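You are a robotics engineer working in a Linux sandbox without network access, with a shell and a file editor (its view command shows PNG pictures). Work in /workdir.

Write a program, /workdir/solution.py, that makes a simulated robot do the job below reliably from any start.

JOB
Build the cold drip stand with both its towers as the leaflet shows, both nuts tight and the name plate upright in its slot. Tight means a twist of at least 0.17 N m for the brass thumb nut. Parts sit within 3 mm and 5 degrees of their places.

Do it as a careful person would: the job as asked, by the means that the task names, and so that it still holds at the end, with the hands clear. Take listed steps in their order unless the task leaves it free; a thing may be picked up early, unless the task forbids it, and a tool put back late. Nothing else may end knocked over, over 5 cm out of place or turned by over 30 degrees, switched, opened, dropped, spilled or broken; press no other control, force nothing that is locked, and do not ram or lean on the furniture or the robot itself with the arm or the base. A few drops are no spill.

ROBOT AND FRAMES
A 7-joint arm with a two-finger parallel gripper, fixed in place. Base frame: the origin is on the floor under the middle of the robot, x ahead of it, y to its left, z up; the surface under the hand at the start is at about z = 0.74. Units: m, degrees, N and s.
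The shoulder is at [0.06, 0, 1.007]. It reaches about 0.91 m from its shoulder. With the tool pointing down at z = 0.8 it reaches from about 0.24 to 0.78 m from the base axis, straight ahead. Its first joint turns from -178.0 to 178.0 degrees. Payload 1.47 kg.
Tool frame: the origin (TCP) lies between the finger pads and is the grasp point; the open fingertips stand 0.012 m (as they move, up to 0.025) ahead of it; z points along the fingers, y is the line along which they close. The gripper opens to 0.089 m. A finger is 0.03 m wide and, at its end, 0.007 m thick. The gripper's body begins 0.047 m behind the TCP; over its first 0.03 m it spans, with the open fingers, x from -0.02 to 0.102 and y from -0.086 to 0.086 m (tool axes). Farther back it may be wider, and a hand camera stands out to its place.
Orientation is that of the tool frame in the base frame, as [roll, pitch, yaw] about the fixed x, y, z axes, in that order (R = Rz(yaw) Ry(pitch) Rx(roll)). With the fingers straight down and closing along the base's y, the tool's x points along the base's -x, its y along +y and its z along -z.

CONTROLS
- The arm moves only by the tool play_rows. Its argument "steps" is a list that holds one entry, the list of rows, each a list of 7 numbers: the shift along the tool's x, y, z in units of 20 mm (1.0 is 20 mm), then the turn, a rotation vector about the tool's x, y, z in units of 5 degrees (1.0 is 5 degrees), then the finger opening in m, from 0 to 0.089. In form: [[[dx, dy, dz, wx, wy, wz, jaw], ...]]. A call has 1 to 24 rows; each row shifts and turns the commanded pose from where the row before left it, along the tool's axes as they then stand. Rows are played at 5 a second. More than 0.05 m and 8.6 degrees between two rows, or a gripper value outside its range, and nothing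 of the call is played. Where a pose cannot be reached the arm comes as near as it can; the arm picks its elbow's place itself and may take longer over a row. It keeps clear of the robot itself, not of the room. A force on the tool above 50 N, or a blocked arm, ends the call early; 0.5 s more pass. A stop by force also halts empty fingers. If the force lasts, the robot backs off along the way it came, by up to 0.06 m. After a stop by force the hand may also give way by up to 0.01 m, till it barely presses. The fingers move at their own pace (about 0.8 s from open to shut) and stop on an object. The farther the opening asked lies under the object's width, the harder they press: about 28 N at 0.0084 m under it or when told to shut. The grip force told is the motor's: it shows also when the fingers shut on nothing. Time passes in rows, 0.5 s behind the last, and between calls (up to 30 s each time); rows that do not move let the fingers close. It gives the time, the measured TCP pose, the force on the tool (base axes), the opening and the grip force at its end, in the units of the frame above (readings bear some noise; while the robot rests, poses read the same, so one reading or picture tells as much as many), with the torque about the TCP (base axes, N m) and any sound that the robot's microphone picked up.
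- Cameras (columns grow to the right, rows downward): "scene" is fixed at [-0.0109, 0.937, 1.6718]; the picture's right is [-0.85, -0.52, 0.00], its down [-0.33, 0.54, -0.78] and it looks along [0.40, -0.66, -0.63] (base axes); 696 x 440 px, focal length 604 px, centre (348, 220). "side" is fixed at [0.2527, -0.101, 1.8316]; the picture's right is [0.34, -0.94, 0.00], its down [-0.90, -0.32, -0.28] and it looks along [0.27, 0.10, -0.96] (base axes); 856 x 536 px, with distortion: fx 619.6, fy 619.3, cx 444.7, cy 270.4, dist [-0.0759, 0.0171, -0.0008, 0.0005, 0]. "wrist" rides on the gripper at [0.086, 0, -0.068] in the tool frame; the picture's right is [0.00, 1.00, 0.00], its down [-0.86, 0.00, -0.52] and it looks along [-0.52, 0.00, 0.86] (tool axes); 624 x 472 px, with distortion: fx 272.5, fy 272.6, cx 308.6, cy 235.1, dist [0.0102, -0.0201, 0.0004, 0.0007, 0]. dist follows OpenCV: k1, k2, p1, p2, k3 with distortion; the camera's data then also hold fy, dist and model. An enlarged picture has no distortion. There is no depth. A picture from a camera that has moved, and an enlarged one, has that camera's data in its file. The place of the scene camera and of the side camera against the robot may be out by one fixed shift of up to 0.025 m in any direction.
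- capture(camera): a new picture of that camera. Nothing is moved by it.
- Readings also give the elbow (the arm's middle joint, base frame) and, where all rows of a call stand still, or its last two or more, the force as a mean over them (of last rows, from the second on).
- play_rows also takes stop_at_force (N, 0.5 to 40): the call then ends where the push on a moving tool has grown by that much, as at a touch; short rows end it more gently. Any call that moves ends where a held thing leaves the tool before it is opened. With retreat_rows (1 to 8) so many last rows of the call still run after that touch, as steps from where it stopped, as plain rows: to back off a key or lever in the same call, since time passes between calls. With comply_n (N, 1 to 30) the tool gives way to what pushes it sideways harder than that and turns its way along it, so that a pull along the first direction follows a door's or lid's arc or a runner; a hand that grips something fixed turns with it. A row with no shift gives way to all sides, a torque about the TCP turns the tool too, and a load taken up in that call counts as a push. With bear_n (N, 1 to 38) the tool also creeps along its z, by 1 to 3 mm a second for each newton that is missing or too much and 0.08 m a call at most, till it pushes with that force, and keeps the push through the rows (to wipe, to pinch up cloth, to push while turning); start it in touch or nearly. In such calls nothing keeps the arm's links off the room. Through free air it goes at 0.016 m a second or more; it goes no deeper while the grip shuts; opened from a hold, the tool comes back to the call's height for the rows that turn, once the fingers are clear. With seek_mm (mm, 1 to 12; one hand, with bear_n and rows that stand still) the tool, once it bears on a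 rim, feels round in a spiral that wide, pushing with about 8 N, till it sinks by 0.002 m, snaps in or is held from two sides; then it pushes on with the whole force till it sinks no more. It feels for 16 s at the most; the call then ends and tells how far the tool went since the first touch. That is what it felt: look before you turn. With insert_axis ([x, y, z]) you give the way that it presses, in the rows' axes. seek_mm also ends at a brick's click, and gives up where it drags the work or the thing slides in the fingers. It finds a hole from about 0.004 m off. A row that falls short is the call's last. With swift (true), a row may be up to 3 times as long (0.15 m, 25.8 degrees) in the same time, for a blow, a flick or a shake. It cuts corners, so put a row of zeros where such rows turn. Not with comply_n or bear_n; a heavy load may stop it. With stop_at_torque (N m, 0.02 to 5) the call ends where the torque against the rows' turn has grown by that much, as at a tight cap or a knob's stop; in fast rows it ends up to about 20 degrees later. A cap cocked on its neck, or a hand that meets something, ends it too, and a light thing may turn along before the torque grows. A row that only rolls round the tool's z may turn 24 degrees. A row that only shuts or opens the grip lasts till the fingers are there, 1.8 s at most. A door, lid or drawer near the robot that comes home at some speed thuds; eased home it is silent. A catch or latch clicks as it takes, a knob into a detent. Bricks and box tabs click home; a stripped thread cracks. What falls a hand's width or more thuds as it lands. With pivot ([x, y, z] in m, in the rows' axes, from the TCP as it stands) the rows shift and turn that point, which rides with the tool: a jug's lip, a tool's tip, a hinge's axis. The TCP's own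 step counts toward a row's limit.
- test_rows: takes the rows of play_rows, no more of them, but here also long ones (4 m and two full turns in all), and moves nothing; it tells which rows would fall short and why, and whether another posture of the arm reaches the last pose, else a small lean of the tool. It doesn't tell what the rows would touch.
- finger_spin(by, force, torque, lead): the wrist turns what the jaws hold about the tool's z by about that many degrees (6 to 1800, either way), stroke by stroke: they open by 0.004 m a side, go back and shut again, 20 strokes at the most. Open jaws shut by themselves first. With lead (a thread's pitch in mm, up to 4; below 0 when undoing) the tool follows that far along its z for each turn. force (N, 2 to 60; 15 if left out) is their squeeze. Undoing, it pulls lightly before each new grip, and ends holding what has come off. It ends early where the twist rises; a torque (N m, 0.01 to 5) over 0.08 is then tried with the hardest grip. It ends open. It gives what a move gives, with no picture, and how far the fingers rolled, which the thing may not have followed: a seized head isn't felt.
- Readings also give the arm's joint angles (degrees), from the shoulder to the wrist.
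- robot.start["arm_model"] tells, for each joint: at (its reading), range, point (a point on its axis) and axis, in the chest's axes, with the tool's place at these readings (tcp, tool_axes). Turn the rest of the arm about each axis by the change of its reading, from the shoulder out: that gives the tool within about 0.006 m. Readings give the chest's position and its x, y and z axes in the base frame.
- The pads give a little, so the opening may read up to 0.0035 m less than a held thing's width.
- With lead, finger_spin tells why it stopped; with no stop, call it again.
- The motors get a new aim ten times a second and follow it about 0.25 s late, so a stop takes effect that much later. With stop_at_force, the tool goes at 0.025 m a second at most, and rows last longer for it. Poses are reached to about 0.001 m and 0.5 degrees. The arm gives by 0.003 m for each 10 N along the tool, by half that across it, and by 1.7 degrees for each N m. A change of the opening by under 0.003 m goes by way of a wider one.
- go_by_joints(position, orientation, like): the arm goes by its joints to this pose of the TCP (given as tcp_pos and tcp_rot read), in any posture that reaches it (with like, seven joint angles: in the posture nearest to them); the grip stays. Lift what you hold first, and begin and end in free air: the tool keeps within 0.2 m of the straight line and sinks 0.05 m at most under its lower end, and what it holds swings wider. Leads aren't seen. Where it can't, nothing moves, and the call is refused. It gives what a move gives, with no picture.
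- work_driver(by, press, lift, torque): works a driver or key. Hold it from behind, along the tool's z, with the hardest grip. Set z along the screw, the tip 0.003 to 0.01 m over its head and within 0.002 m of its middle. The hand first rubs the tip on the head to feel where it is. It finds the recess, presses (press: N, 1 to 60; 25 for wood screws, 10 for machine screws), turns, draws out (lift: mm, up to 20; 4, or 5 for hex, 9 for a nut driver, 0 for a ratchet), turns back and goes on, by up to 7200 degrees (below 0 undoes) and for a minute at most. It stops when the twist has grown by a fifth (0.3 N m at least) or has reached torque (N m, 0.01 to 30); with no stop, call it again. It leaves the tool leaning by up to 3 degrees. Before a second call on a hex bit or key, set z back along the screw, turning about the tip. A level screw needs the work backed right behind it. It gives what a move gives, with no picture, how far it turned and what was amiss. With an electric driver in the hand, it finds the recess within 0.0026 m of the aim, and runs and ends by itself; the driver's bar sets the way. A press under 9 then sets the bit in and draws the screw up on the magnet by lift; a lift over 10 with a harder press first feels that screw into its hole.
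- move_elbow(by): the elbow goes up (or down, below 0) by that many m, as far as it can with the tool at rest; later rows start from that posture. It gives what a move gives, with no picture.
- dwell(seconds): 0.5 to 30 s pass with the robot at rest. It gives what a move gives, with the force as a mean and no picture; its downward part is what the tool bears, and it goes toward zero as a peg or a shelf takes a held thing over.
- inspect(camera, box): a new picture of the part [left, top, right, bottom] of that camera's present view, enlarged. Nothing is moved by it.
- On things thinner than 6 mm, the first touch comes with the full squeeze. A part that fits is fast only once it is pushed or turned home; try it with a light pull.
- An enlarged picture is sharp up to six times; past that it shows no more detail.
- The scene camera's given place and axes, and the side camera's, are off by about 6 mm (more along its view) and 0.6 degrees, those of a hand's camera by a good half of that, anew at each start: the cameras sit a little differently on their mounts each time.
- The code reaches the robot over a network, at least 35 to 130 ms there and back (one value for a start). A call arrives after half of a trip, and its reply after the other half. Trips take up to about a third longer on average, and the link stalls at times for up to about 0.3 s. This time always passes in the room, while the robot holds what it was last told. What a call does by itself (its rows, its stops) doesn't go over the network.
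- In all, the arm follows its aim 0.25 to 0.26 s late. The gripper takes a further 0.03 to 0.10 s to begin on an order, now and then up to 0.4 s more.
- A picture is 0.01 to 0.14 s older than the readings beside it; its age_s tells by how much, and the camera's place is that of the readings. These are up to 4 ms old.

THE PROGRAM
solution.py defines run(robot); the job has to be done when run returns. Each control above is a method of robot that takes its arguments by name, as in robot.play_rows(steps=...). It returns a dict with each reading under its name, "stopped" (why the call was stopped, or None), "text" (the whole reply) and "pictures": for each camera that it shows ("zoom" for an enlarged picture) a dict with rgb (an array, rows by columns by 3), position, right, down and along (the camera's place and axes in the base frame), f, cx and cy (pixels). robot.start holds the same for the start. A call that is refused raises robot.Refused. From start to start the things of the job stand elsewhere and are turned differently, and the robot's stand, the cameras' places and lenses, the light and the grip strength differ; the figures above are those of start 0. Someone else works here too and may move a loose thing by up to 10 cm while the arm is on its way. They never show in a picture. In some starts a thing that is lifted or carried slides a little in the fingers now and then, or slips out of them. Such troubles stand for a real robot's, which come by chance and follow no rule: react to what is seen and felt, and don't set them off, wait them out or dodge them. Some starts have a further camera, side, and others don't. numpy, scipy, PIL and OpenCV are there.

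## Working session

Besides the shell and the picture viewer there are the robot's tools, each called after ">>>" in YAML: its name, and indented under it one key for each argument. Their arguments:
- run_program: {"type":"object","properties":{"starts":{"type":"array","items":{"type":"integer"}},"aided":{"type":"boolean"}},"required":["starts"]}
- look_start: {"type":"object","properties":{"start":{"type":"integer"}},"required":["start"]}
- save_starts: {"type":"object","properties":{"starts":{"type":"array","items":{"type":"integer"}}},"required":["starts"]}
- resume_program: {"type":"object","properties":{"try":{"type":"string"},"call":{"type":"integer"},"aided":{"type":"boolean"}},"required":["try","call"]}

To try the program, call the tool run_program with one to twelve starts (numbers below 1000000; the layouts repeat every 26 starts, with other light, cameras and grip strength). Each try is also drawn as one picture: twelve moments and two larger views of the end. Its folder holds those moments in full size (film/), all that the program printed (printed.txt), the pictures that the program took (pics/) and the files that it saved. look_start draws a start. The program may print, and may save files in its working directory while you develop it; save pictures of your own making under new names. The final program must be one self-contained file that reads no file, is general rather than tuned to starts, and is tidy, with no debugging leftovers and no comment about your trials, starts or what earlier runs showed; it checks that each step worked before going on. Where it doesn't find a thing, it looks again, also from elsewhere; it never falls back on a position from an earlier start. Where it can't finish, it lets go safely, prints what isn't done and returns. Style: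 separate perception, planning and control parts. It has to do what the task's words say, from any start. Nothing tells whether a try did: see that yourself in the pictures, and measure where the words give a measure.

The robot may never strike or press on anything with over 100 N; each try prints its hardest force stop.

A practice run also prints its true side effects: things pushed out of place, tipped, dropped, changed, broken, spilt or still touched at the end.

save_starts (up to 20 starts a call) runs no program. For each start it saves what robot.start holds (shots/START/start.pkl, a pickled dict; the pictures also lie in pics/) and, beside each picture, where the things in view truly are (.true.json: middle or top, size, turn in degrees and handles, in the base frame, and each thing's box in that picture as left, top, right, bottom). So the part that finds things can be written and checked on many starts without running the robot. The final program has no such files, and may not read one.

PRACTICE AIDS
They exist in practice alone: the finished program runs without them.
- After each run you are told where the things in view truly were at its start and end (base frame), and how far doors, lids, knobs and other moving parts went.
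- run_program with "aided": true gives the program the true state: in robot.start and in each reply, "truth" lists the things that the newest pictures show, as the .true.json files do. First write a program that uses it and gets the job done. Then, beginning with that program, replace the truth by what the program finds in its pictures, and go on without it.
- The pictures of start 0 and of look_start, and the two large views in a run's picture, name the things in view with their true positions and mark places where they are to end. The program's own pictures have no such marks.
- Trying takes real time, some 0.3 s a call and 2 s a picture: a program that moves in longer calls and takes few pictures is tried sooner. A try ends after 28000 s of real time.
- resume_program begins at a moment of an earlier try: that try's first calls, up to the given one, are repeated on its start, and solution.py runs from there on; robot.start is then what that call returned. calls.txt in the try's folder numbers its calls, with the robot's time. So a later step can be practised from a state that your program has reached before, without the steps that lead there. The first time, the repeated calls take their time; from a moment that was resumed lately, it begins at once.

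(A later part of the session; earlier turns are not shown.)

View /workdir/pics/a.png

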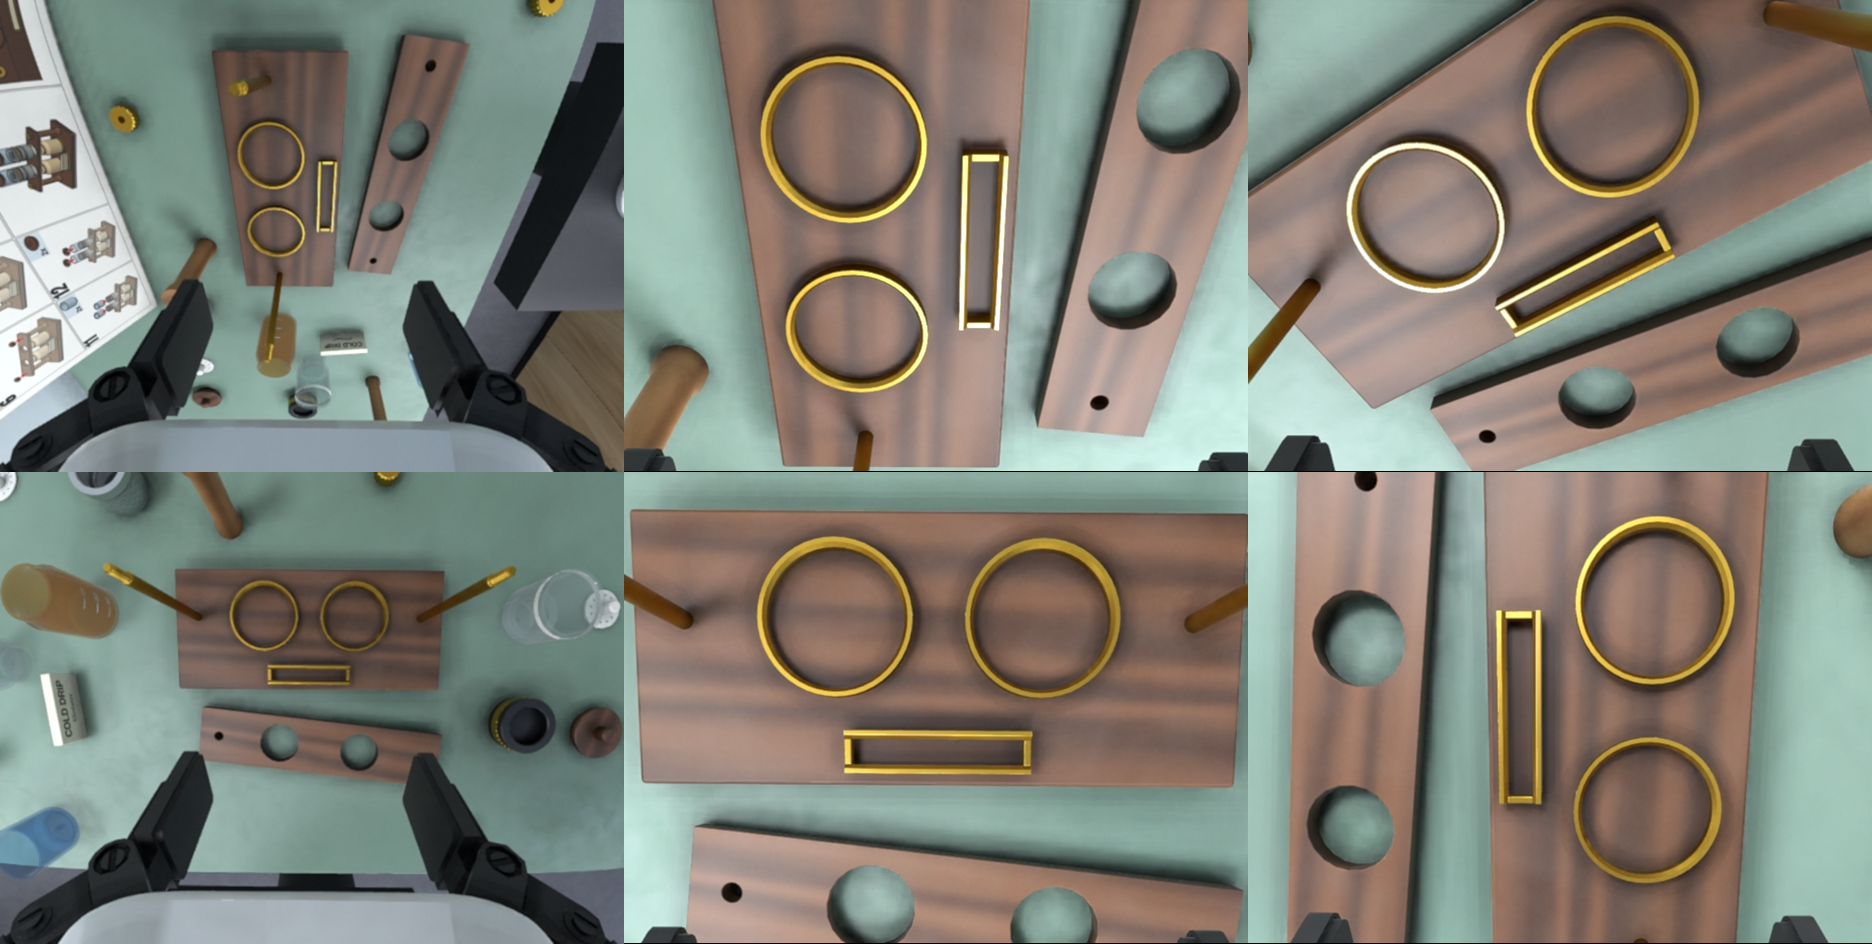

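View /workdir/pics/b.png

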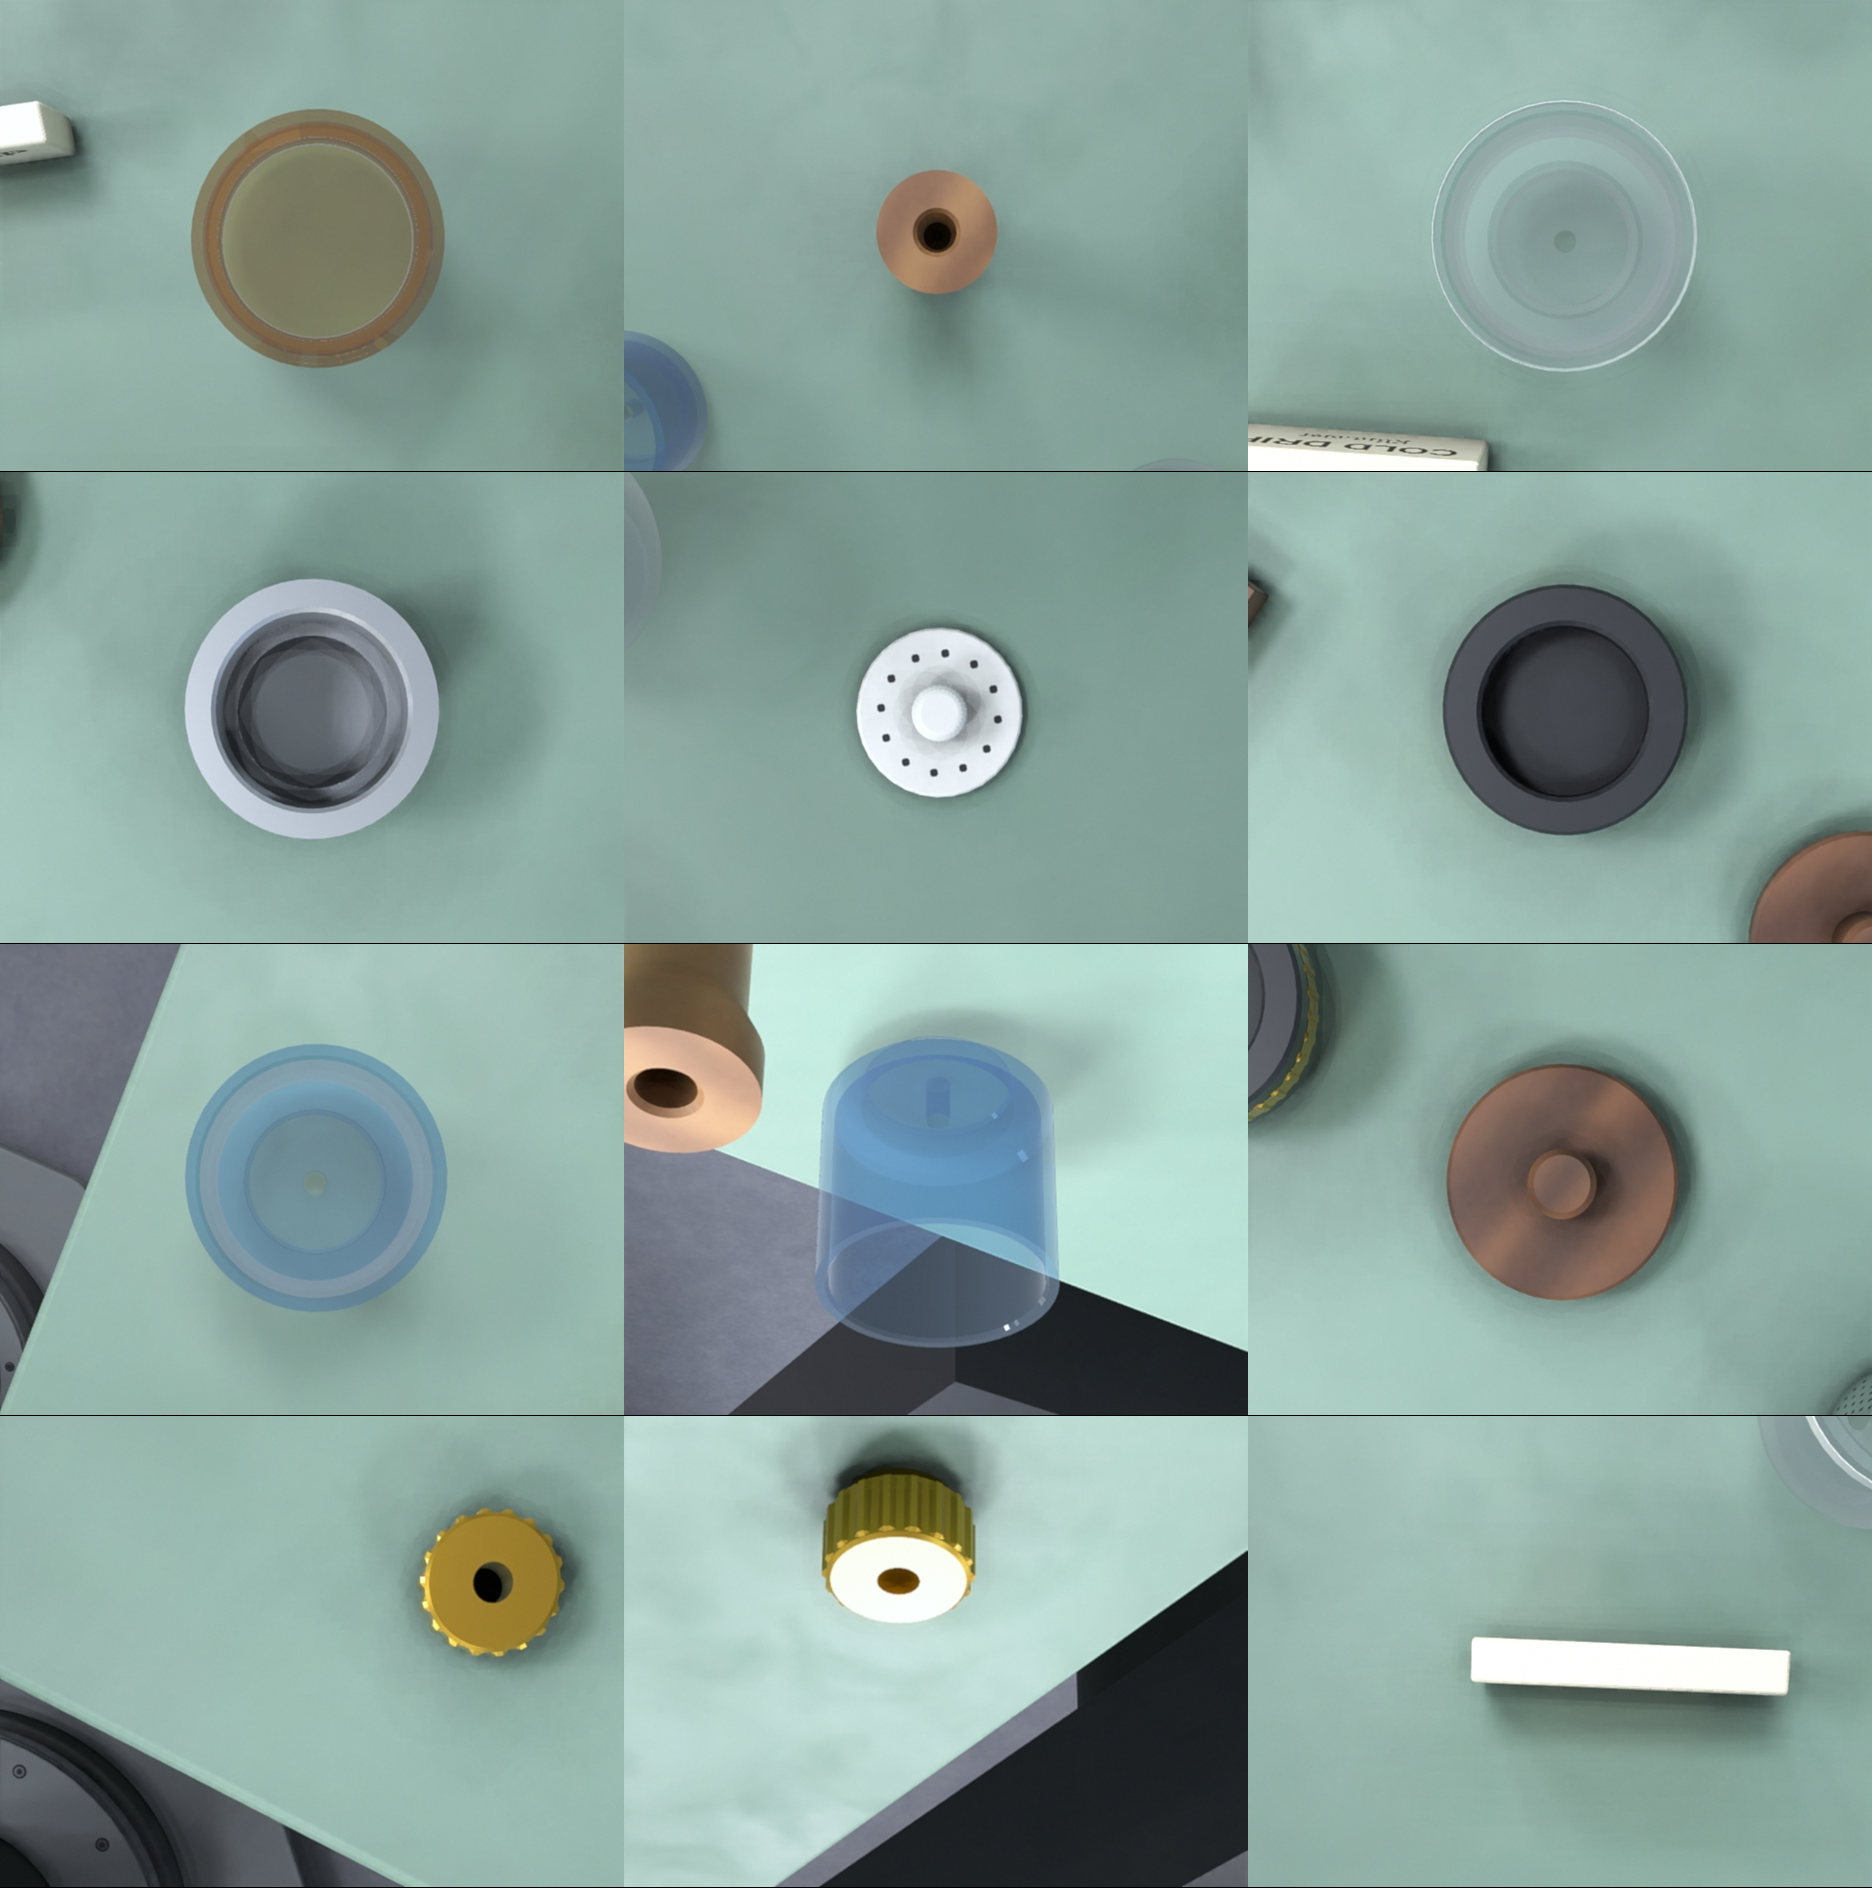

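```bash
cd /workdir; cat > dev/m1.py <<'EOF'
import pickle,numpy as np,cv2
from scipy.spatial.transform import Rotation as Rot
S=pickle.load(open('runs/006_start0/shots.pkl','rb'))
for s in S[:22:1]:
    R=Rot.from_euler('xyz',s['tcp_rot'],degrees=True).as_matrix()
    Rc=np.stack([s['right'],s['down'],s['along']],1)
    print(s['tag'],np.round(R.T@(s['position']-s['tcp_pos'])*1000,1),np.round(Rot.from_matrix(R.T@Rc).as_euler('xyz',degrees=True),2),s['f'],s['cx'],s['cy'],s['age_s'])
def ortho(s,x0,x1,y0,y1,z,res):
    X,Y=np.meshgrid(np.arange(x0,x1,res),np.arange(y0,y1,res),indexing='ij')
    d=np.stack([X,Y,X*0+z],-1)-s['position']
    w=d@s['along']
    return cv2.remap(s['rgb'],(s['f']*(d@s['right'])/w+s['cx']-.5).astype('f4'),(s['f']*(d@s['down'])/w+s['cy']-.5).astype('f4'),cv2.INTER_LINEAR)
ims=[ortho(S[i],0.40,0.56,-0.12,0.16,0.766,0.0003) for i in (11,17,5,21)]
cv2.imwrite('pics/a.png',np.vstack([np.hstack(ims[:2]),np.hstack(ims[2:])])[...,::-1])
EOF
python3 dev/m1.py
```

```text
start [ 86.2   0.7 -69.6] [-31.23  -0.    89.96] 272.5 308.6 235.1 0.042
high [ 85.    0.4 -69.7] [-3.109e+01 -6.000e-02  8.993e+01] 272.5 308.6 235.1 0.04
base [ 86.2   1.1 -69.5] [-3.120e+01 -6.000e-02  8.987e+01] 272.5 308.6 235.1 0.043
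basezoom [ 86.2   1.3 -69.5] [-3.119e+01 -6.000e-02  8.986e+01] 682.9 316.3 338.6 0.043
base [ 85.4   0.3 -69.4] [-3.117e+01 -1.000e-02  8.993e+01] 272.5 308.6 235.1 0.036
basezoom [ 85.4   0.4 -69.4] [-3.116e+01 -2.000e-02  8.996e+01] 682.9 313.7 338.6 0.026
base [ 85.6   0.4 -69.7] [-31.18  -0.15  89.88] 272.5 308.6 235.1 0.048
basezoom [ 85.6   0.4 -69.7] [-31.18  -0.15  89.88] 675.6 312.6 355.0 0.048
base [ 85.2  -0.6 -69.2] [-3.115e+01 -4.000e-02  8.989e+01] 272.5 308.6 235.1 0.032
basezoom [ 85.2  -0.6 -69.2] [-3.115e+01 -3.000e-02  8.990e+01] 602.0 313.7 338.8 0.042
base [ 86.4  -0.8 -69.5] [-31.12  -0.09  89.96] 272.5 308.6 235.1 0.043
basezoom [ 86.5  -0.7 -69.5] [-3.113e+01 -8.000e-02  8.999e+01] 625.4 313.7 354.3 0.043
base [ 86.3  -0.9 -69.2] [-3.113e+01 -2.000e-02  8.991e+01] 272.5 308.6 235.1 0.045
basezoom [ 86.2  -1.  -69. ] [-3.114e+01 -2.000e-02  8.993e+01] 599.4 313.7 337.4 0.031
base [ 87.3  -0.5 -69.3] [-3.114e+01  4.000e-02  8.994e+01] 272.5 308.6 235.1 0.023
basezoom [ 87.3  -0.4 -69.2] [-3.114e+01  3.000e-02  8.999e+01] 685.8 313.7 337.8 0.033
base [ 87.2  -0.6 -69.2] [-3.111e+01 -2.000e-02  8.987e+01] 272.5 308.6 235.1 0.029
basezoom [ 87.4  -0.6 -69.2] [-3.114e+01 -2.000e-02  8.987e+01] 551.7 313.6 351.9 0.028
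base [ 87.1   0.7 -69.6] [-3.115e+01 -1.000e-02  8.991e+01] 272.5 308.6 235.1 0.041
basezoom [ 87.1   0.8 -69.5] [-3.112e+01 -2.000e-02  8.998e+01] 602.0 313.7 338.8 0.051
base [ 87.    0.6 -69.1] [-3.113e+01  1.000e-02  8.989e+01] 272.5 308.6 235.1 0.046
basezoom [ 86.5   0.4 -69.4] [-3.114e+01  2.000e-02  8.990e+01] 628.5 313.7 353.7 0.022
```

View /workdir/pics/a.png

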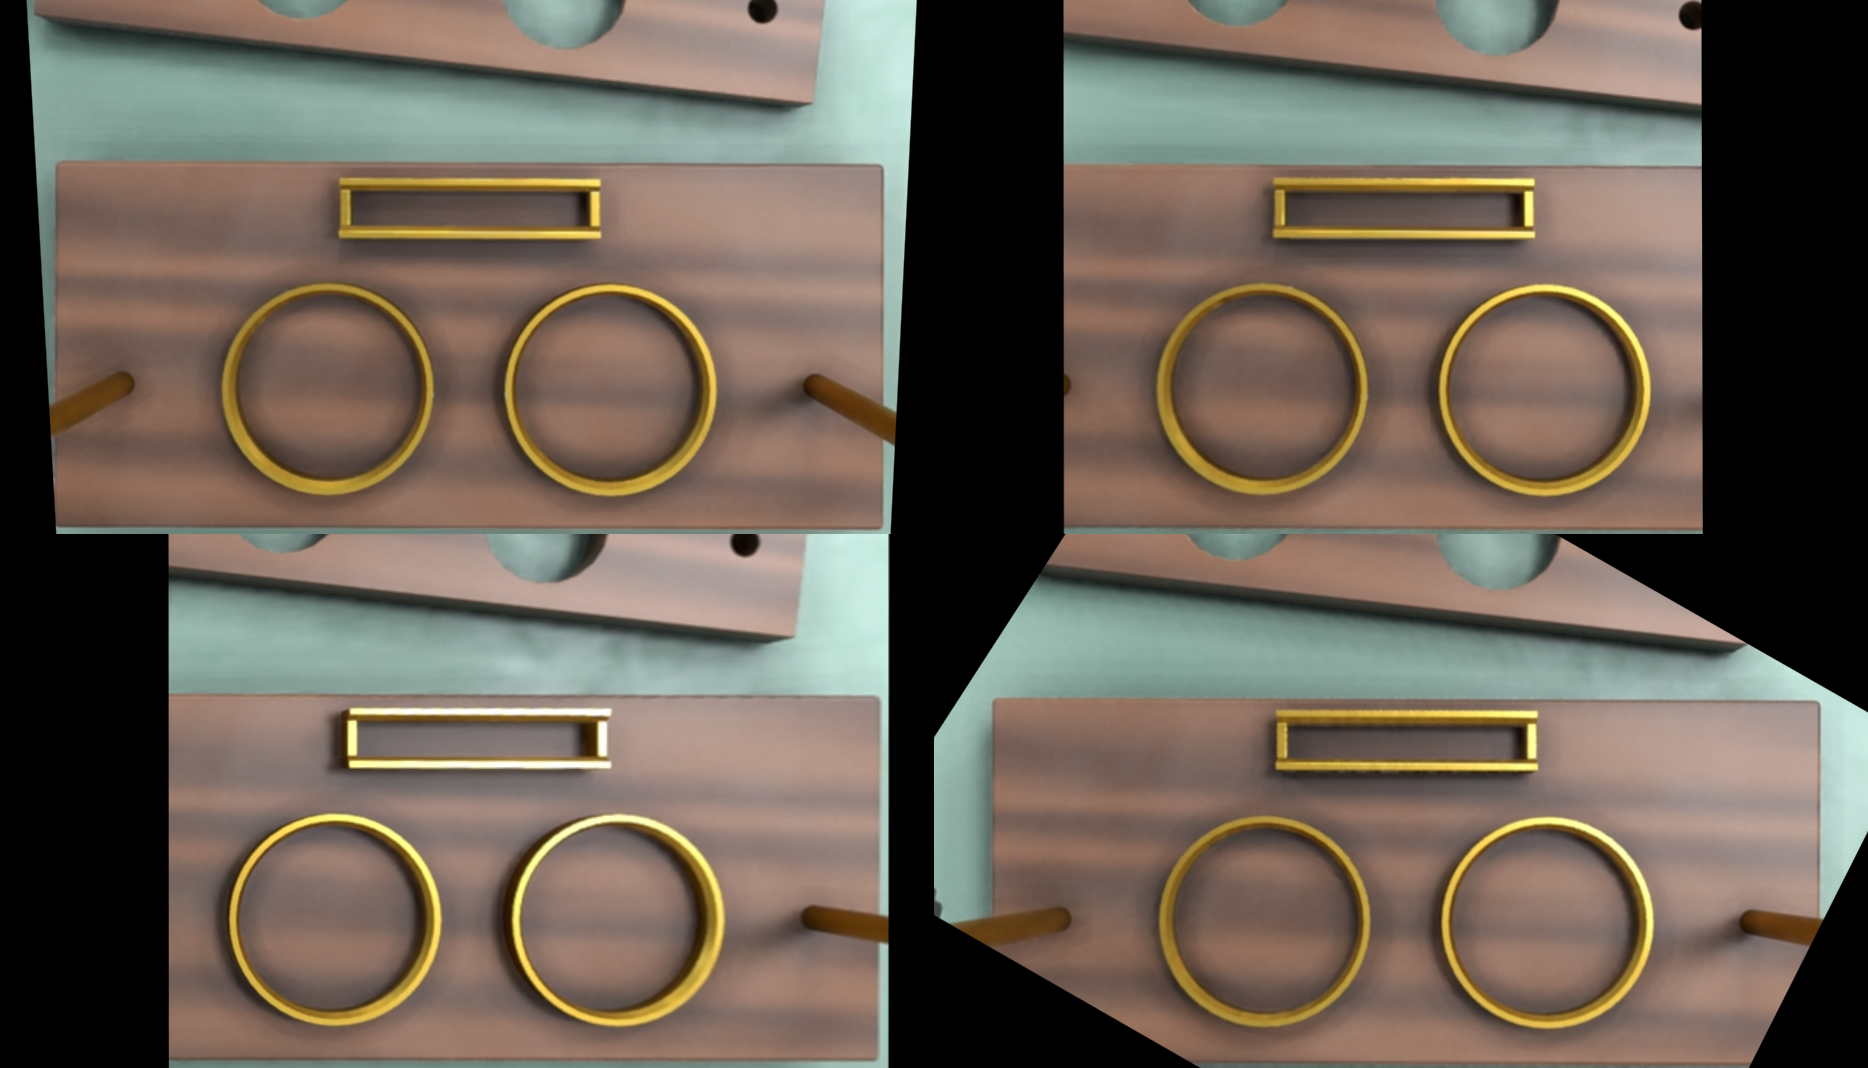

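```bash
cd /workdir; cat > dev/m2.py <<'EOF'
import pickle,numpy as np,cv2
from scipy.spatial.transform import Rotation as Rot
from scipy.optimize import least_squares
np.set_printoptions(suppress=True,precision=2,linewidth=170)
S=pickle.load(open('runs/006_start0/shots.pkl','rb'))
Rs=[Rot.from_euler('xyz',s['tcp_rot'],degrees=True).as_matrix() for s in S]
A=np.vstack([np.hstack([R,np.eye(3)]) for R in Rs]); b=np.hstack([s['position']-s['tcp_pos'] for s in S])*1000
x=np.linalg.lstsq(A,b,rcond=None)[0]; print(x); res=(b-A@x).reshape(-1,3); print(res.std(0)); print(res[[0,1]+list(range(22,35))].T)
# stand fit
names='x y yaw top hl front back ringx ringy ri ro ringtop slotl sloty0 sloty1 slottop'.split()
g0=np.array([484+30,18.5,0,764,124,-66,42,42,0,29,31.5,770,39,-62.5,-45,770.]); g0[0]=516
def model(g):
    d=dict(zip(names,g)); P=[];N=[]
    a=np.linspace(0,2*np.pi,60,endpoint=False); u=np.stack([np.cos(a),np.sin(a),0*a],1)
    for sg in (-1,1):
        c=np.array([0,sg*d['ringx'],d['ringtop']])
        P+=[c+u*d['ro'],c+u*d['ri']]; N+=[u,-u]
    def rect(x0,x1,hl,z,n):
        t=np.linspace(-.93,.93,n); m=np.linspace(.1,.9,n//2); 
        for xx,sg in((x0,-1),(x1,1)):
            P.append(np.stack([xx+0*t,t*hl,z+0*t],1)); N.append(np.tile([sg,0,0],(n,1)))
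        for sg in(-1,1):
            P.append(np.stack([x0+(x1-x0)*m,sg*hl+0*m,z+0*m],1)); N.append(np.tile([0,sg,0],(len(m),1)))
    rect(d['front'],d['back'],d['hl'],d['top'],40); rect(d['sloty0'],d['sloty1'],d['slotl'],d['slottop'],16)
    R=Rot.from_euler('z',d['yaw'],degrees=True).as_matrix()
    return (np.vstack(P)@R.T+[d['x'],d['y'],0])/1000,np.vstack(N)@R.T
V=[s for s in S if s['tag']=='basezoom']
def cam(s,c,mode):
    Rc=np.stack([s['right'],s['down'],s['along']],1); C=s['position']
    return C+Rc@c[:3]/1000,Rc@Rot.from_rotvec(np.radians(c[3:6])).as_matrix()
def proj(s,c,P,e=None):
    C,R=cam(s,c,0)
    if e is not None: C=C+e/1000
    d=(P-C)@R
    return d[:,:2]/d[:,2:]*s['f']*(1+c[6]/100)+[s['cx']-.5,s['cy']-.5]
p=np.r_[g0,np.zeros(7)]; n=len(g0)
for w in (14,10,6,4,3,3):
    M=[]
    for s in V:
        P,N=model(p[:n]); C,_=cam(s,p[n:],0)
        keep=((P-C)*N).sum(1)>0.002
        T=np.cross([0,0,1],N); uv=proj(s,p[n:],P); t=proj(s,p[n:],P+T*1e-4)-uv; t/=np.linalg.norm(t,axis=1)[:,None]; nn=np.stack([t[:,1],-t[:,0]],1)
        keep&=(uv>w+2).all(1)&(uv<[622-w,440-w]).all(1)
        o=np.arange(-w,w+.1,.25); Q=(uv[:,None]+nn[:,None]*o[None,:,None]).astype('f4')
        im=cv2.GaussianBlur(s['rgb'].astype('f4'),(0,0),.7)
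        v=cv2.remap(im,Q[...,0],Q[...,1],cv2.INTER_CUBIC); gr=np.linalg.norm(v[:,4:]-v[:,:-4],axis=2)
        k=gr.argmax(1); keep&=(k>0)&(k<gr.shape[1]-1)&(gr.max(1)>8)
        M.append((keep,nn,uv+nn*o[2:-2][k][:,None]))
    def f(p,split=False):
        P,_=model(p[:n]); r=[((proj(s,p[n:],P)-q)*nn).sum(1)[k] for s,(k,nn,q) in zip(V,M)]
        return r if split else np.r_[np.hstack(r),p[n:]*0.05,p[8]]
    r=least_squares(f,p,loss='cauchy',f_scale=w/8); p=r.x
    print(w,len(r.fun),np.median(abs(r.fun)))
print(dict(zip(names,np.round(p[:n],2).tolist())),p[n:])
print(np.sqrt(np.diag(np.linalg.inv(r.jac.T@r.jac)))*0.4)
P,_=model(p[:n])
for s,(k,nn,q) in zip(V,M):
    rr=least_squares(lambda e:((proj(s,p[n:],P,e)-q)*nn).sum(1)[k],np.zeros(3),loss='cauchy',f_scale=.4); print(rr.x,np.median(abs(rr.fun)),s['tcp_pos'])
pickle.dump(p,open('dev/fit0.pkl','wb'))
EOF
python3 dev/m2.py
```

```text
[ 86.14   0.01 -68.55  -0.37   0.88   0.87]
[0.19 0.2  0.16]
[[ 0.31 -0.04 -0.15  0.16 -0.27  0.19  0.09  0.17 -0.18 -0.08  0.1   0.23 -0.25 -0.12 -0.  ]
 [-0.24  0.24 -0.22  0.02 -0.32 -0.29  0.   -0.15 -0.01 -0.12  0.19  0.02 -0.13  0.13  0.19]
 [ 0.19  0.24  0.16  0.06 -0.24 -0.04 -0.14  0.26 -0.04 -0.    0.26 -0.04 -0.01  0.06 -0.2 ]]
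14 2106 1.1089766340917953
10 2071 0.9489036991833993
6 2082 0.5671595373326366
4 2063 0.43934009784747596
3 1957 0.33670569852848575
3 1962 0.33479834116825247
{'x': 517.93, 'y': 20.76, 'yaw': -0.29, 'top': 763.3, 'hl': 130.06, 'front': -70.56, 'back': 44.35, 'ringx': 42.95, 'ringy': 0.0, 'ri': 30.99, 'ro': 31.1, 'ringtop': 771.98, 'slotl': 36.11, 'sloty0': -63.16, 'sloty1': -47.07, 'slottop': 774.05} [ 0.66  1.96 -8.4   0.07 -0.26  0.03 -0.34]
[0.13 0.05 0.07 0.12 0.47 0.24 0.16 0.15 0.4  0.1  0.11 0.13 0.14 0.22 0.17 0.16 0.1  0.26 0.65 0.03 0.02 0.06 0.25]
[ 0.12  0.02 -0.43] 0.22850260374049172 [0.4549, 0.011, 0.9597]
[0.12 0.62 0.17] 0.219157588822236 [0.4804, -0.0065, 0.9594]
[-0.04  0.15  0.06] 0.3195476542205701 [0.48, 0.0873, 0.9496]
[-0.   -0.03  0.07] 0.4207943366198369 [0.4873, 0.016, 0.9298]
[ 0.03 -0.4  -0.25] 0.2080332107104375 [0.4102, 0.02, 0.9293]
[-0.04  0.19  0.06] 0.3942481205516594 [0.487, 0.0254, 0.9295]
[0.02 0.32 0.32] 0.20215364144272482 [0.48, 0.0471, 0.9599]
[0.01 0.   0.1 ] 0.24482426235647953 [0.4799, -0.0403, 0.9036]
[-0.05 -0.27  0.2 ] 0.34087153490181465 [0.4727, 0.0251, 0.93]
[0.01 0.01 0.1 ] 0.25029574109555314 [0.5398, -0.0146, 0.9298]
```

```bash
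cd /workdir; python3 - <<'EOF'
s=open('dev/m2.py').read()
s=s.replace("g0=np.array([484+30,18.5,0,764,124,-66,42,42,0,29,31.5,770,39,-62.5,-45,770.]); g0[0]=516","g0=np.array([517,20,-.3,760,127,-69,43,42,0,29.5,31.7,766,39,-63,-45,768.])")
s=s.replace("gr=np.linalg.norm(v[:,4:]-v[:,:-4],axis=2)","""dv=v[:,4:]-v[:,:-4]; sg=np.sign(((proj(s,p[n:],P+N*1e-4)-uv)*nn).sum(1))[:,None]
        wood=(np.arange(len(P))>=240)&(np.arange(len(P))<360)
        gr=np.where(wood[:,None],dv@[-.5,.5,.5],-dv@[.5,.8,-.6])*sg""")
s=s.replace("for w in (14,10,6,4,3,3):","for w in (12,10,8,6,4,3,3):")
s=s.replace("p[n:]*0.05,p[8]]","p[n:]*0.05,p[8],p[-1]*FP]").replace("import pickle,","import sys;FP=float(sys.argv[1])\nimport pickle,")
s+="""
ims=[]
for s,(k,nn,q) in list(zip(V,M))[1:7:3]:
    im=cv2.resize(s['rgb'],None,fx=1.5,fy=1.5,interpolation=cv2.INTER_CUBIC)
    for u in proj(s,p[n:],P)[k]: cv2.circle(im,tuple(np.int32(((u+.5)*1.5-.5)*16)),12,(255,0,0),-1,cv2.LINE_AA,4)
    ims.append(im)
cv2.imwrite('pics/a.png',np.hstack(ims)[...,::-1])
"""
open('dev/m2.py','w').write(s)
EOF
python3 dev/m2.py 0 | tail -14 | head -4;  python3 dev/m2.py 1000 | tail -14
```

```text
3 2154 0.24510211980410662
3 2155 0.24492708342100641
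{'x': 516.87, 'y': 20.94, 'yaw': -0.27, 'top': 763.78, 'hl': 129.83, 'front': -69.43, 'back': 45.18, 'ringx': 43.03, 'ringy': 0.0, 'ri': 30.04, 'ro': 32.07, 'ringtop': 772.02, 'slotl': 39.16, 'sloty0': -64.19, 'sloty1': -45.92, 'slottop': 773.35} [ 0.5   1.31 -9.79 -0.07 -0.23  0.01  0.1 ]
[0.08 0.04 0.05 0.1  0.29 0.15 0.11 0.09 0.4  0.06 0.07 0.09 0.1  0.14 0.11 0.14 0.08 0.18 0.4  0.02 0.02 0.05 0.15]
3 2154 0.2396125868980003
3 2155 0.24574565133179516
{'x': 516.9, 'y': 20.94, 'yaw': -0.27, 'top': 763.8, 'hl': 129.9, 'front': -69.48, 'back': 45.22, 'ringx': 43.06, 'ringy': 0.0, 'ri': 30.06, 'ro': 32.09, 'ringtop': 772.03, 'slotl': 39.2, 'sloty0': -64.25, 'sloty1': -45.94, 'slottop': 773.28} [ 0.5   1.38 -9.75 -0.07 -0.23  0.03  0.  ]
[0.05 0.04 0.05 0.09 0.18 0.1  0.07 0.06 0.4  0.04 0.05 0.07 0.08 0.09 0.08 0.13 0.08 0.13 0.38 0.02 0.02 0.05 0.  ]
[-0.04 -0.03 -0.22] 0.1359327118620335 [0.4549, 0.011, 0.9597]
[0.12 0.22 0.02] 0.08630109221435926 [0.4804, -0.0065, 0.9594]
[-0.02 -0.02 -0.06] 0.11033769450254016 [0.48, 0.0873, 0.9496]
[-0.   -0.02  0.04] 0.1827794859580244 [0.4873, 0.016, 0.9298]
[ 0.01 -0.27 -0.24] 0.1266357220871083 [0.4102, 0.02, 0.9293]
[-0.05  0.16  0.06] 0.16828121561779819 [0.487, 0.0254, 0.9295]
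[0.   0.05 0.11] 0.07835766829342572 [0.48, 0.0471, 0.9599]
[ 0.    0.02 -0.08] 0.06482266174940544 [0.4799, -0.0403, 0.9036]
[-0.02 -0.22  0.15] 0.16815931353536662 [0.4727, 0.0251, 0.93]
[0.05 0.13 0.16] 0.12448775296613684 [0.5398, -0.0146, 0.9298]
```

View /workdir/pics/a.png

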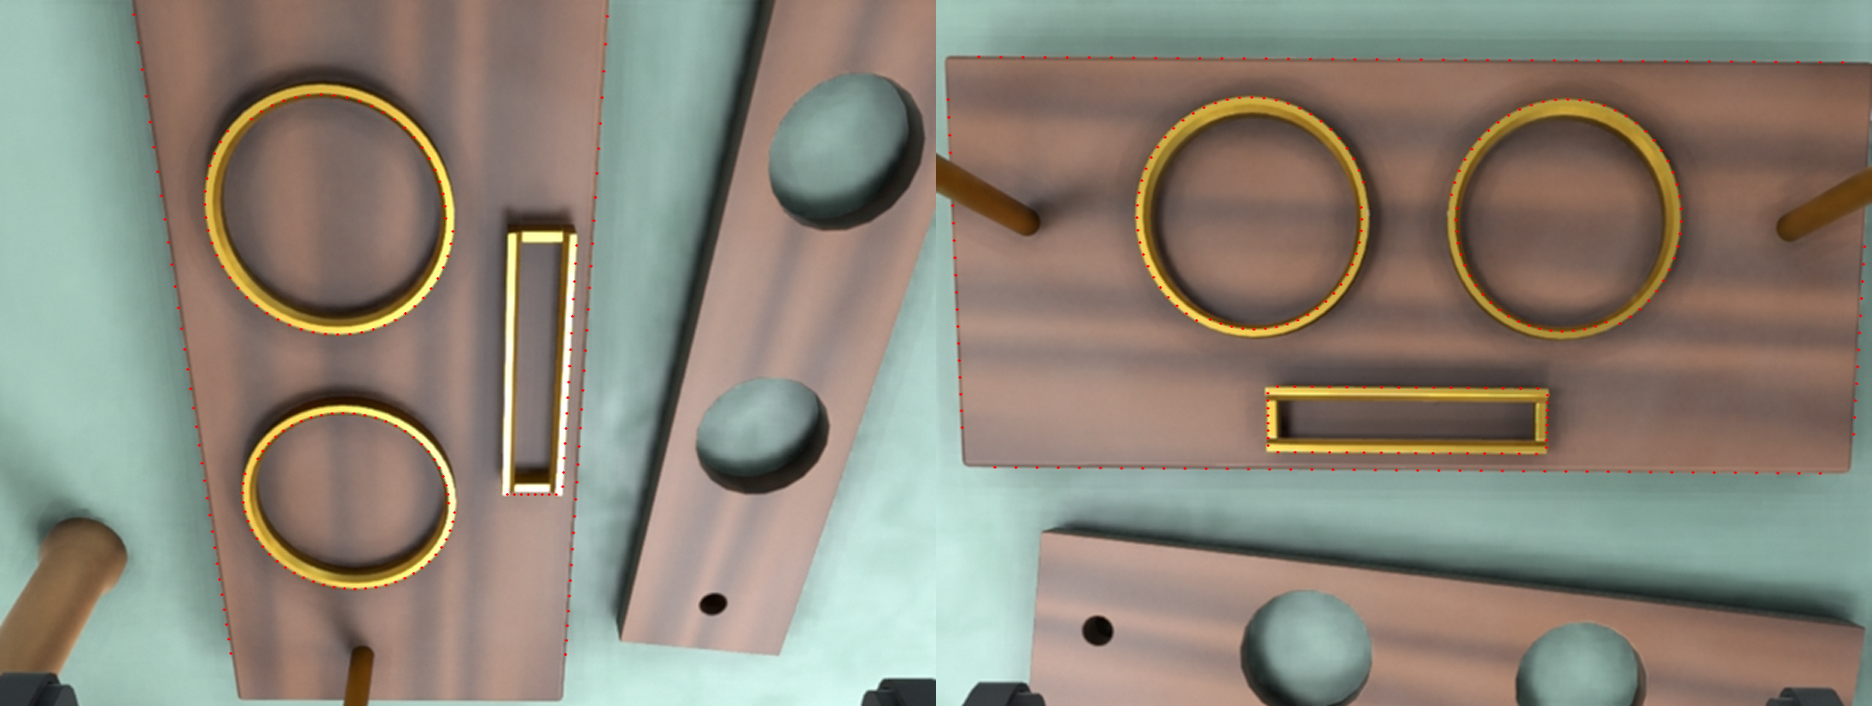

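```bash
cd /workdir
cat > dev/m3.py <<'EOF'
import pickle,numpy as np,cv2
from scipy.spatial.transform import Rotation as Rot
from scipy.optimize import least_squares
from scipy.signal import find_peaks
np.set_printoptions(suppress=True,precision=2,linewidth=170)
S=pickle.load(open('runs/006_start0/shots.pkl','rb')); p=pickle.load(open('dev/fit0.pkl','rb')); c=p[16:]
def cam(s):
    Rc=np.stack([s['right'],s['down'],s['along']],1)
    return s['position']+Rc@c[:3]/1000,Rc@Rot.from_rotvec(np.radians(c[3:6])).as_matrix()
def proj(s,P):
    C,R=cam(s); d=(P-C)@R; return d[...,:2]/d[...,2:]*s['f']+[s['cx']-.5,s['cy']-.5]
def ray(s,uv):
    C,R=cam(s); d=R@np.array([(uv[0]-s['cx']+.5)/s['f'],(uv[1]-s['cy']+.5)/s['f'],1]); return C,d/np.linalg.norm(d)
def back(s,uv,z):
    C,d=ray(s,uv); return C+d*(z-C[2])/d[2]
def tri(obs):
    A=0;b=0
    for s,uv in obs:
        C,d=ray(s,uv); M=np.eye(3)-np.outer(d,d); A=A+M; b=b+M@C
    return np.linalg.solve(A,b)
def samp(s,P):
    q=proj(s,P).astype('f4'); return cv2.remap(s['rgb'].astype('f4'),q[...,0],q[...,1],cv2.INTER_CUBIC)
if __name__=='__main__':
  for i,uv,z in ((22,(317,238),.815),(23,(313,231),.836),(24,(317,235),.808),(25,(312,237),.784),(26,(315,240),.743),(26,(315,240),.757),(27,(317,238),.769),(28,(316,234),.798),(30,(314,238),.752),(30,(314,238),.764),(31,(493,166),.754)):
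    s=S[i]; P=back(s,uv,z); r=np.arange(0,.032,.00005); a=np.linspace(0,2*np.pi,90)
    Q=P+np.stack([r[None]*np.cos(a)[:,None],r[None]*np.sin(a)[:,None],0*r[None]*a[:,None]],-1)
    v=samp(s,Q); g=np.linalg.norm(v[:,4:]-v[:,:-4],axis=2).mean(0); k,_=find_peaks(g,prominence=.8)
    print(s['tag'],P*1000,'camz %.0f'%(cam(s)[0][2]*1000),[(round(r[j+2]*1000,2),int(g[j])) for j in k])
  n=tri([(S[31],(493,166)),(S[32],(274.5,165))]); print('nut',n*1000)
  print('nut foot',back(S[32],(274.5,55),.74)*1000)
  for z in (.768,.77,.772):
    Q=[back(S[33],u,z) for u in ((223.5,221),(542,235),(540.5,279),(222,265))]; print(z,np.linalg.norm(Q[0]-Q[1])*1000,np.linalg.norm(Q[1]-Q[2])*1000,np.mean(Q,0))
  cv2.imwrite('pics/a.png',np.hstack([cv2.resize(S[i]['rgb'],None,fx=1.5,fy=1.5,interpolation=cv2.INTER_CUBIC) for i in (34,8)])[...,::-1])
EOF
python3 dev/m3.py | sed 's/np.float64//g'
```

```text
carafe [525.59 250.23 815.  ] camz 1036 [((18.95), 10), ((20.0), 13), ((20.4), 14), ((23.25), 6), ((24.2), 4), ((25.6), 17), ((26.55), 12)]
column [359.51 402.83 836.  ] camz 1047 [((0.4), 2), ((2.25), 8), ((4.65), 25), ((5.4), 20), ((13.95), 15)]
glass [472.16 343.01 808.  ] camz 1032 [((1.2), 4), ((3.45), 3), ((14.6), 2), ((15.35), 4), ((19.95), 2), ((22.1), 2), ((24.3), 3), ((25.2), 4), ((26.85), 17), ((27.2), 21), ((27.85), 18), ((28.6), 13)]
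basket [ 369.93 -402.98  784.  ] camz 1021 [((13.15), 5), ((15.85), 18), ((16.45), 9), ((17.15), 13), ((19.4), 7), ((20.8), 23), ((21.75), 24), ((22.8), 17), ((27.75), 23), ((28.55), 19)]
disc [ 535.71 -291.07  743.  ] camz 1006 [((4.65), 7), ((5.55), 12), ((6.9), 25), ((11.3), 5), ((13.75), 17), ((15.25), 18), ((20.6), 46), ((21.75), 7)]
disc [ 535.57 -291.2   757.  ] camz 1006 [((4.4), 8), ((5.25), 13), ((6.5), 27), ((10.7), 5), ((13.0), 18), ((14.4), 19), ((19.5), 49), ((20.55), 8)]
valve [ 413.06 -199.11  769.  ] camz 1013 [((15.1), 3), ((18.8), 11), ((19.75), 10), ((20.65), 10), ((26.8), 7), ((27.55), 25), ((28.35), 23)]
tank [285.44 306.82 798.  ] camz 1027 [((1.7), 4), ((14.45), 4), ((21.7), 3), ((24.6), 5), ((25.45), 8), ((27.65), 11)]
lid [ 403.45 -292.72  752.  ] camz 1011 [((6.65), 15), ((8.55), 10), ((26.75), 10), ((27.5), 11), ((28.35), 14)]
lid [ 403.27 -292.82  764.  ] camz 1011 [((6.35), 16), ((8.15), 10), ((25.5), 10), ((26.25), 12), ((27.0), 14), ((30.0), 3)]
nut [ 284.26 -149.78  754.  ] camz 1006 [((1.4), 11), ((3.35), 75), ((10.9), 26), ((11.65), 30), ((14.55), 4), ((22.25), 11), ((22.65), 8), ((23.1), 7), ((23.6), 7), ((24.3), 7), ((25.2), 7), ((26.25), 7), ((26.9), 11), ((27.25), 7), ((27.55), 10), ((28.15), 4), ((28.4), 4), ((28.85), 5), ((29.15), 10), ((29.45), 2), ((29.75), 4), ((30.15), 7), ((31.1), 6), ((31.35), 4)]
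nut [ 283.82 -149.82  755.82]
nut foot [ 287.94 -155.77  740.  ]
0.768 73.21098488306357 9.967485152959707 [0.43 0.28 0.77]
0.77 72.61489927099849 9.886329647434927 [0.42 0.28 0.77]
0.772 72.0188136589335 9.805174141910145 [0.42 0.28 0.77]Traceback (most recent call last):
  File "/workdir/dev/m3.py", line 33, in <module>
    cv2.imwrite('pics/a.png',np.hstack([cv2.resize(S[i]['rgb'],None,fx=1.5,fy=1.5,interpolation=cv2.INTER_CUBIC) for i in (34,8)])[...,::-1])
                             ~~~~~~~~~^^^^^^^^^^^^^^^^^^^^^^^^^^^^^^^^^^^^^^^^^^^^^^^^^^^^^^^^^^^^^^^^^^^^^^^^^^^^^^^^^^^^^^^^^^^^
    return _nx.concatenate(arrs, 1, dtype=dtype, casting=casting)
           ~~~~~~~~~~~~~~~^^^^^^^^^^^^^^^^^^^^^^^^^^^^^^^^^^^^^^^
ValueError: all the input array dimensions except for the concatenation axis must match exactly, but along dimension 0, the array at index 0 has size 706 and the array at index 1 has size 708
```

```bash
cd /workdir; cat > dev/m4.py <<'EOF'
import sys; sys.path.insert(0,'dev')
from m3 import *
def ortho(s,o,ex,ey,w,h,res):
    X,Y=np.meshgrid(np.arange(-w/2,w/2,res),np.arange(-h/2,h/2,res))
    return np.clip(samp(s,np.array(o)+X[...,None]*np.array(ex)+Y[...,None]*np.array(ey)),0,255).astype('u1').copy()
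def grid(im,res,step=.01):
    h,w=im.shape[:2]
    for k in range(-30,31):
        x=int(round(w/2+k*step/res)); y=int(round(h/2+k*step/res))
        if 0<=x<w: im[:8 if k%5 else 20,x]=(255,0,0); im[h//2-2:h//2+3,x]=(255,0,0)
        if 0<=y<h: im[y,:8 if k%5 else 20]=(255,0,0); im[y,w//2-2:w//2+3]=(255,0,0)
    return im
if __name__=='__main__':
  yw=np.radians(-.27); ex=np.array([np.cos(yw),np.sin(yw),0]); ey=np.array([-np.sin(yw),np.cos(yw),0]); o=np.array([.5169,.02094,0])
  # vertical plane through the rods
  ims=[]
  for i in (34,10,12,2,18,8):
    for sg in (1,-1):
        ims.append(grid(ortho(S[i],o+ey*.107*sg+[0,0,.83],ey,[0,0,-1],.036,.17,.00025),.00025))
  A=np.hstack(ims)
  B=grid(ortho(S[34],[.40,0.02,.75],[0,1,0],[1,0,0],.3456,.1,.0002),.0002)
  cv2.imwrite('pics/a.png',np.vstack([A[:,:1728],B[:,:1728]])[...,::-1])
EOF
python3 dev/m4.py
```

```text
(no output)
```

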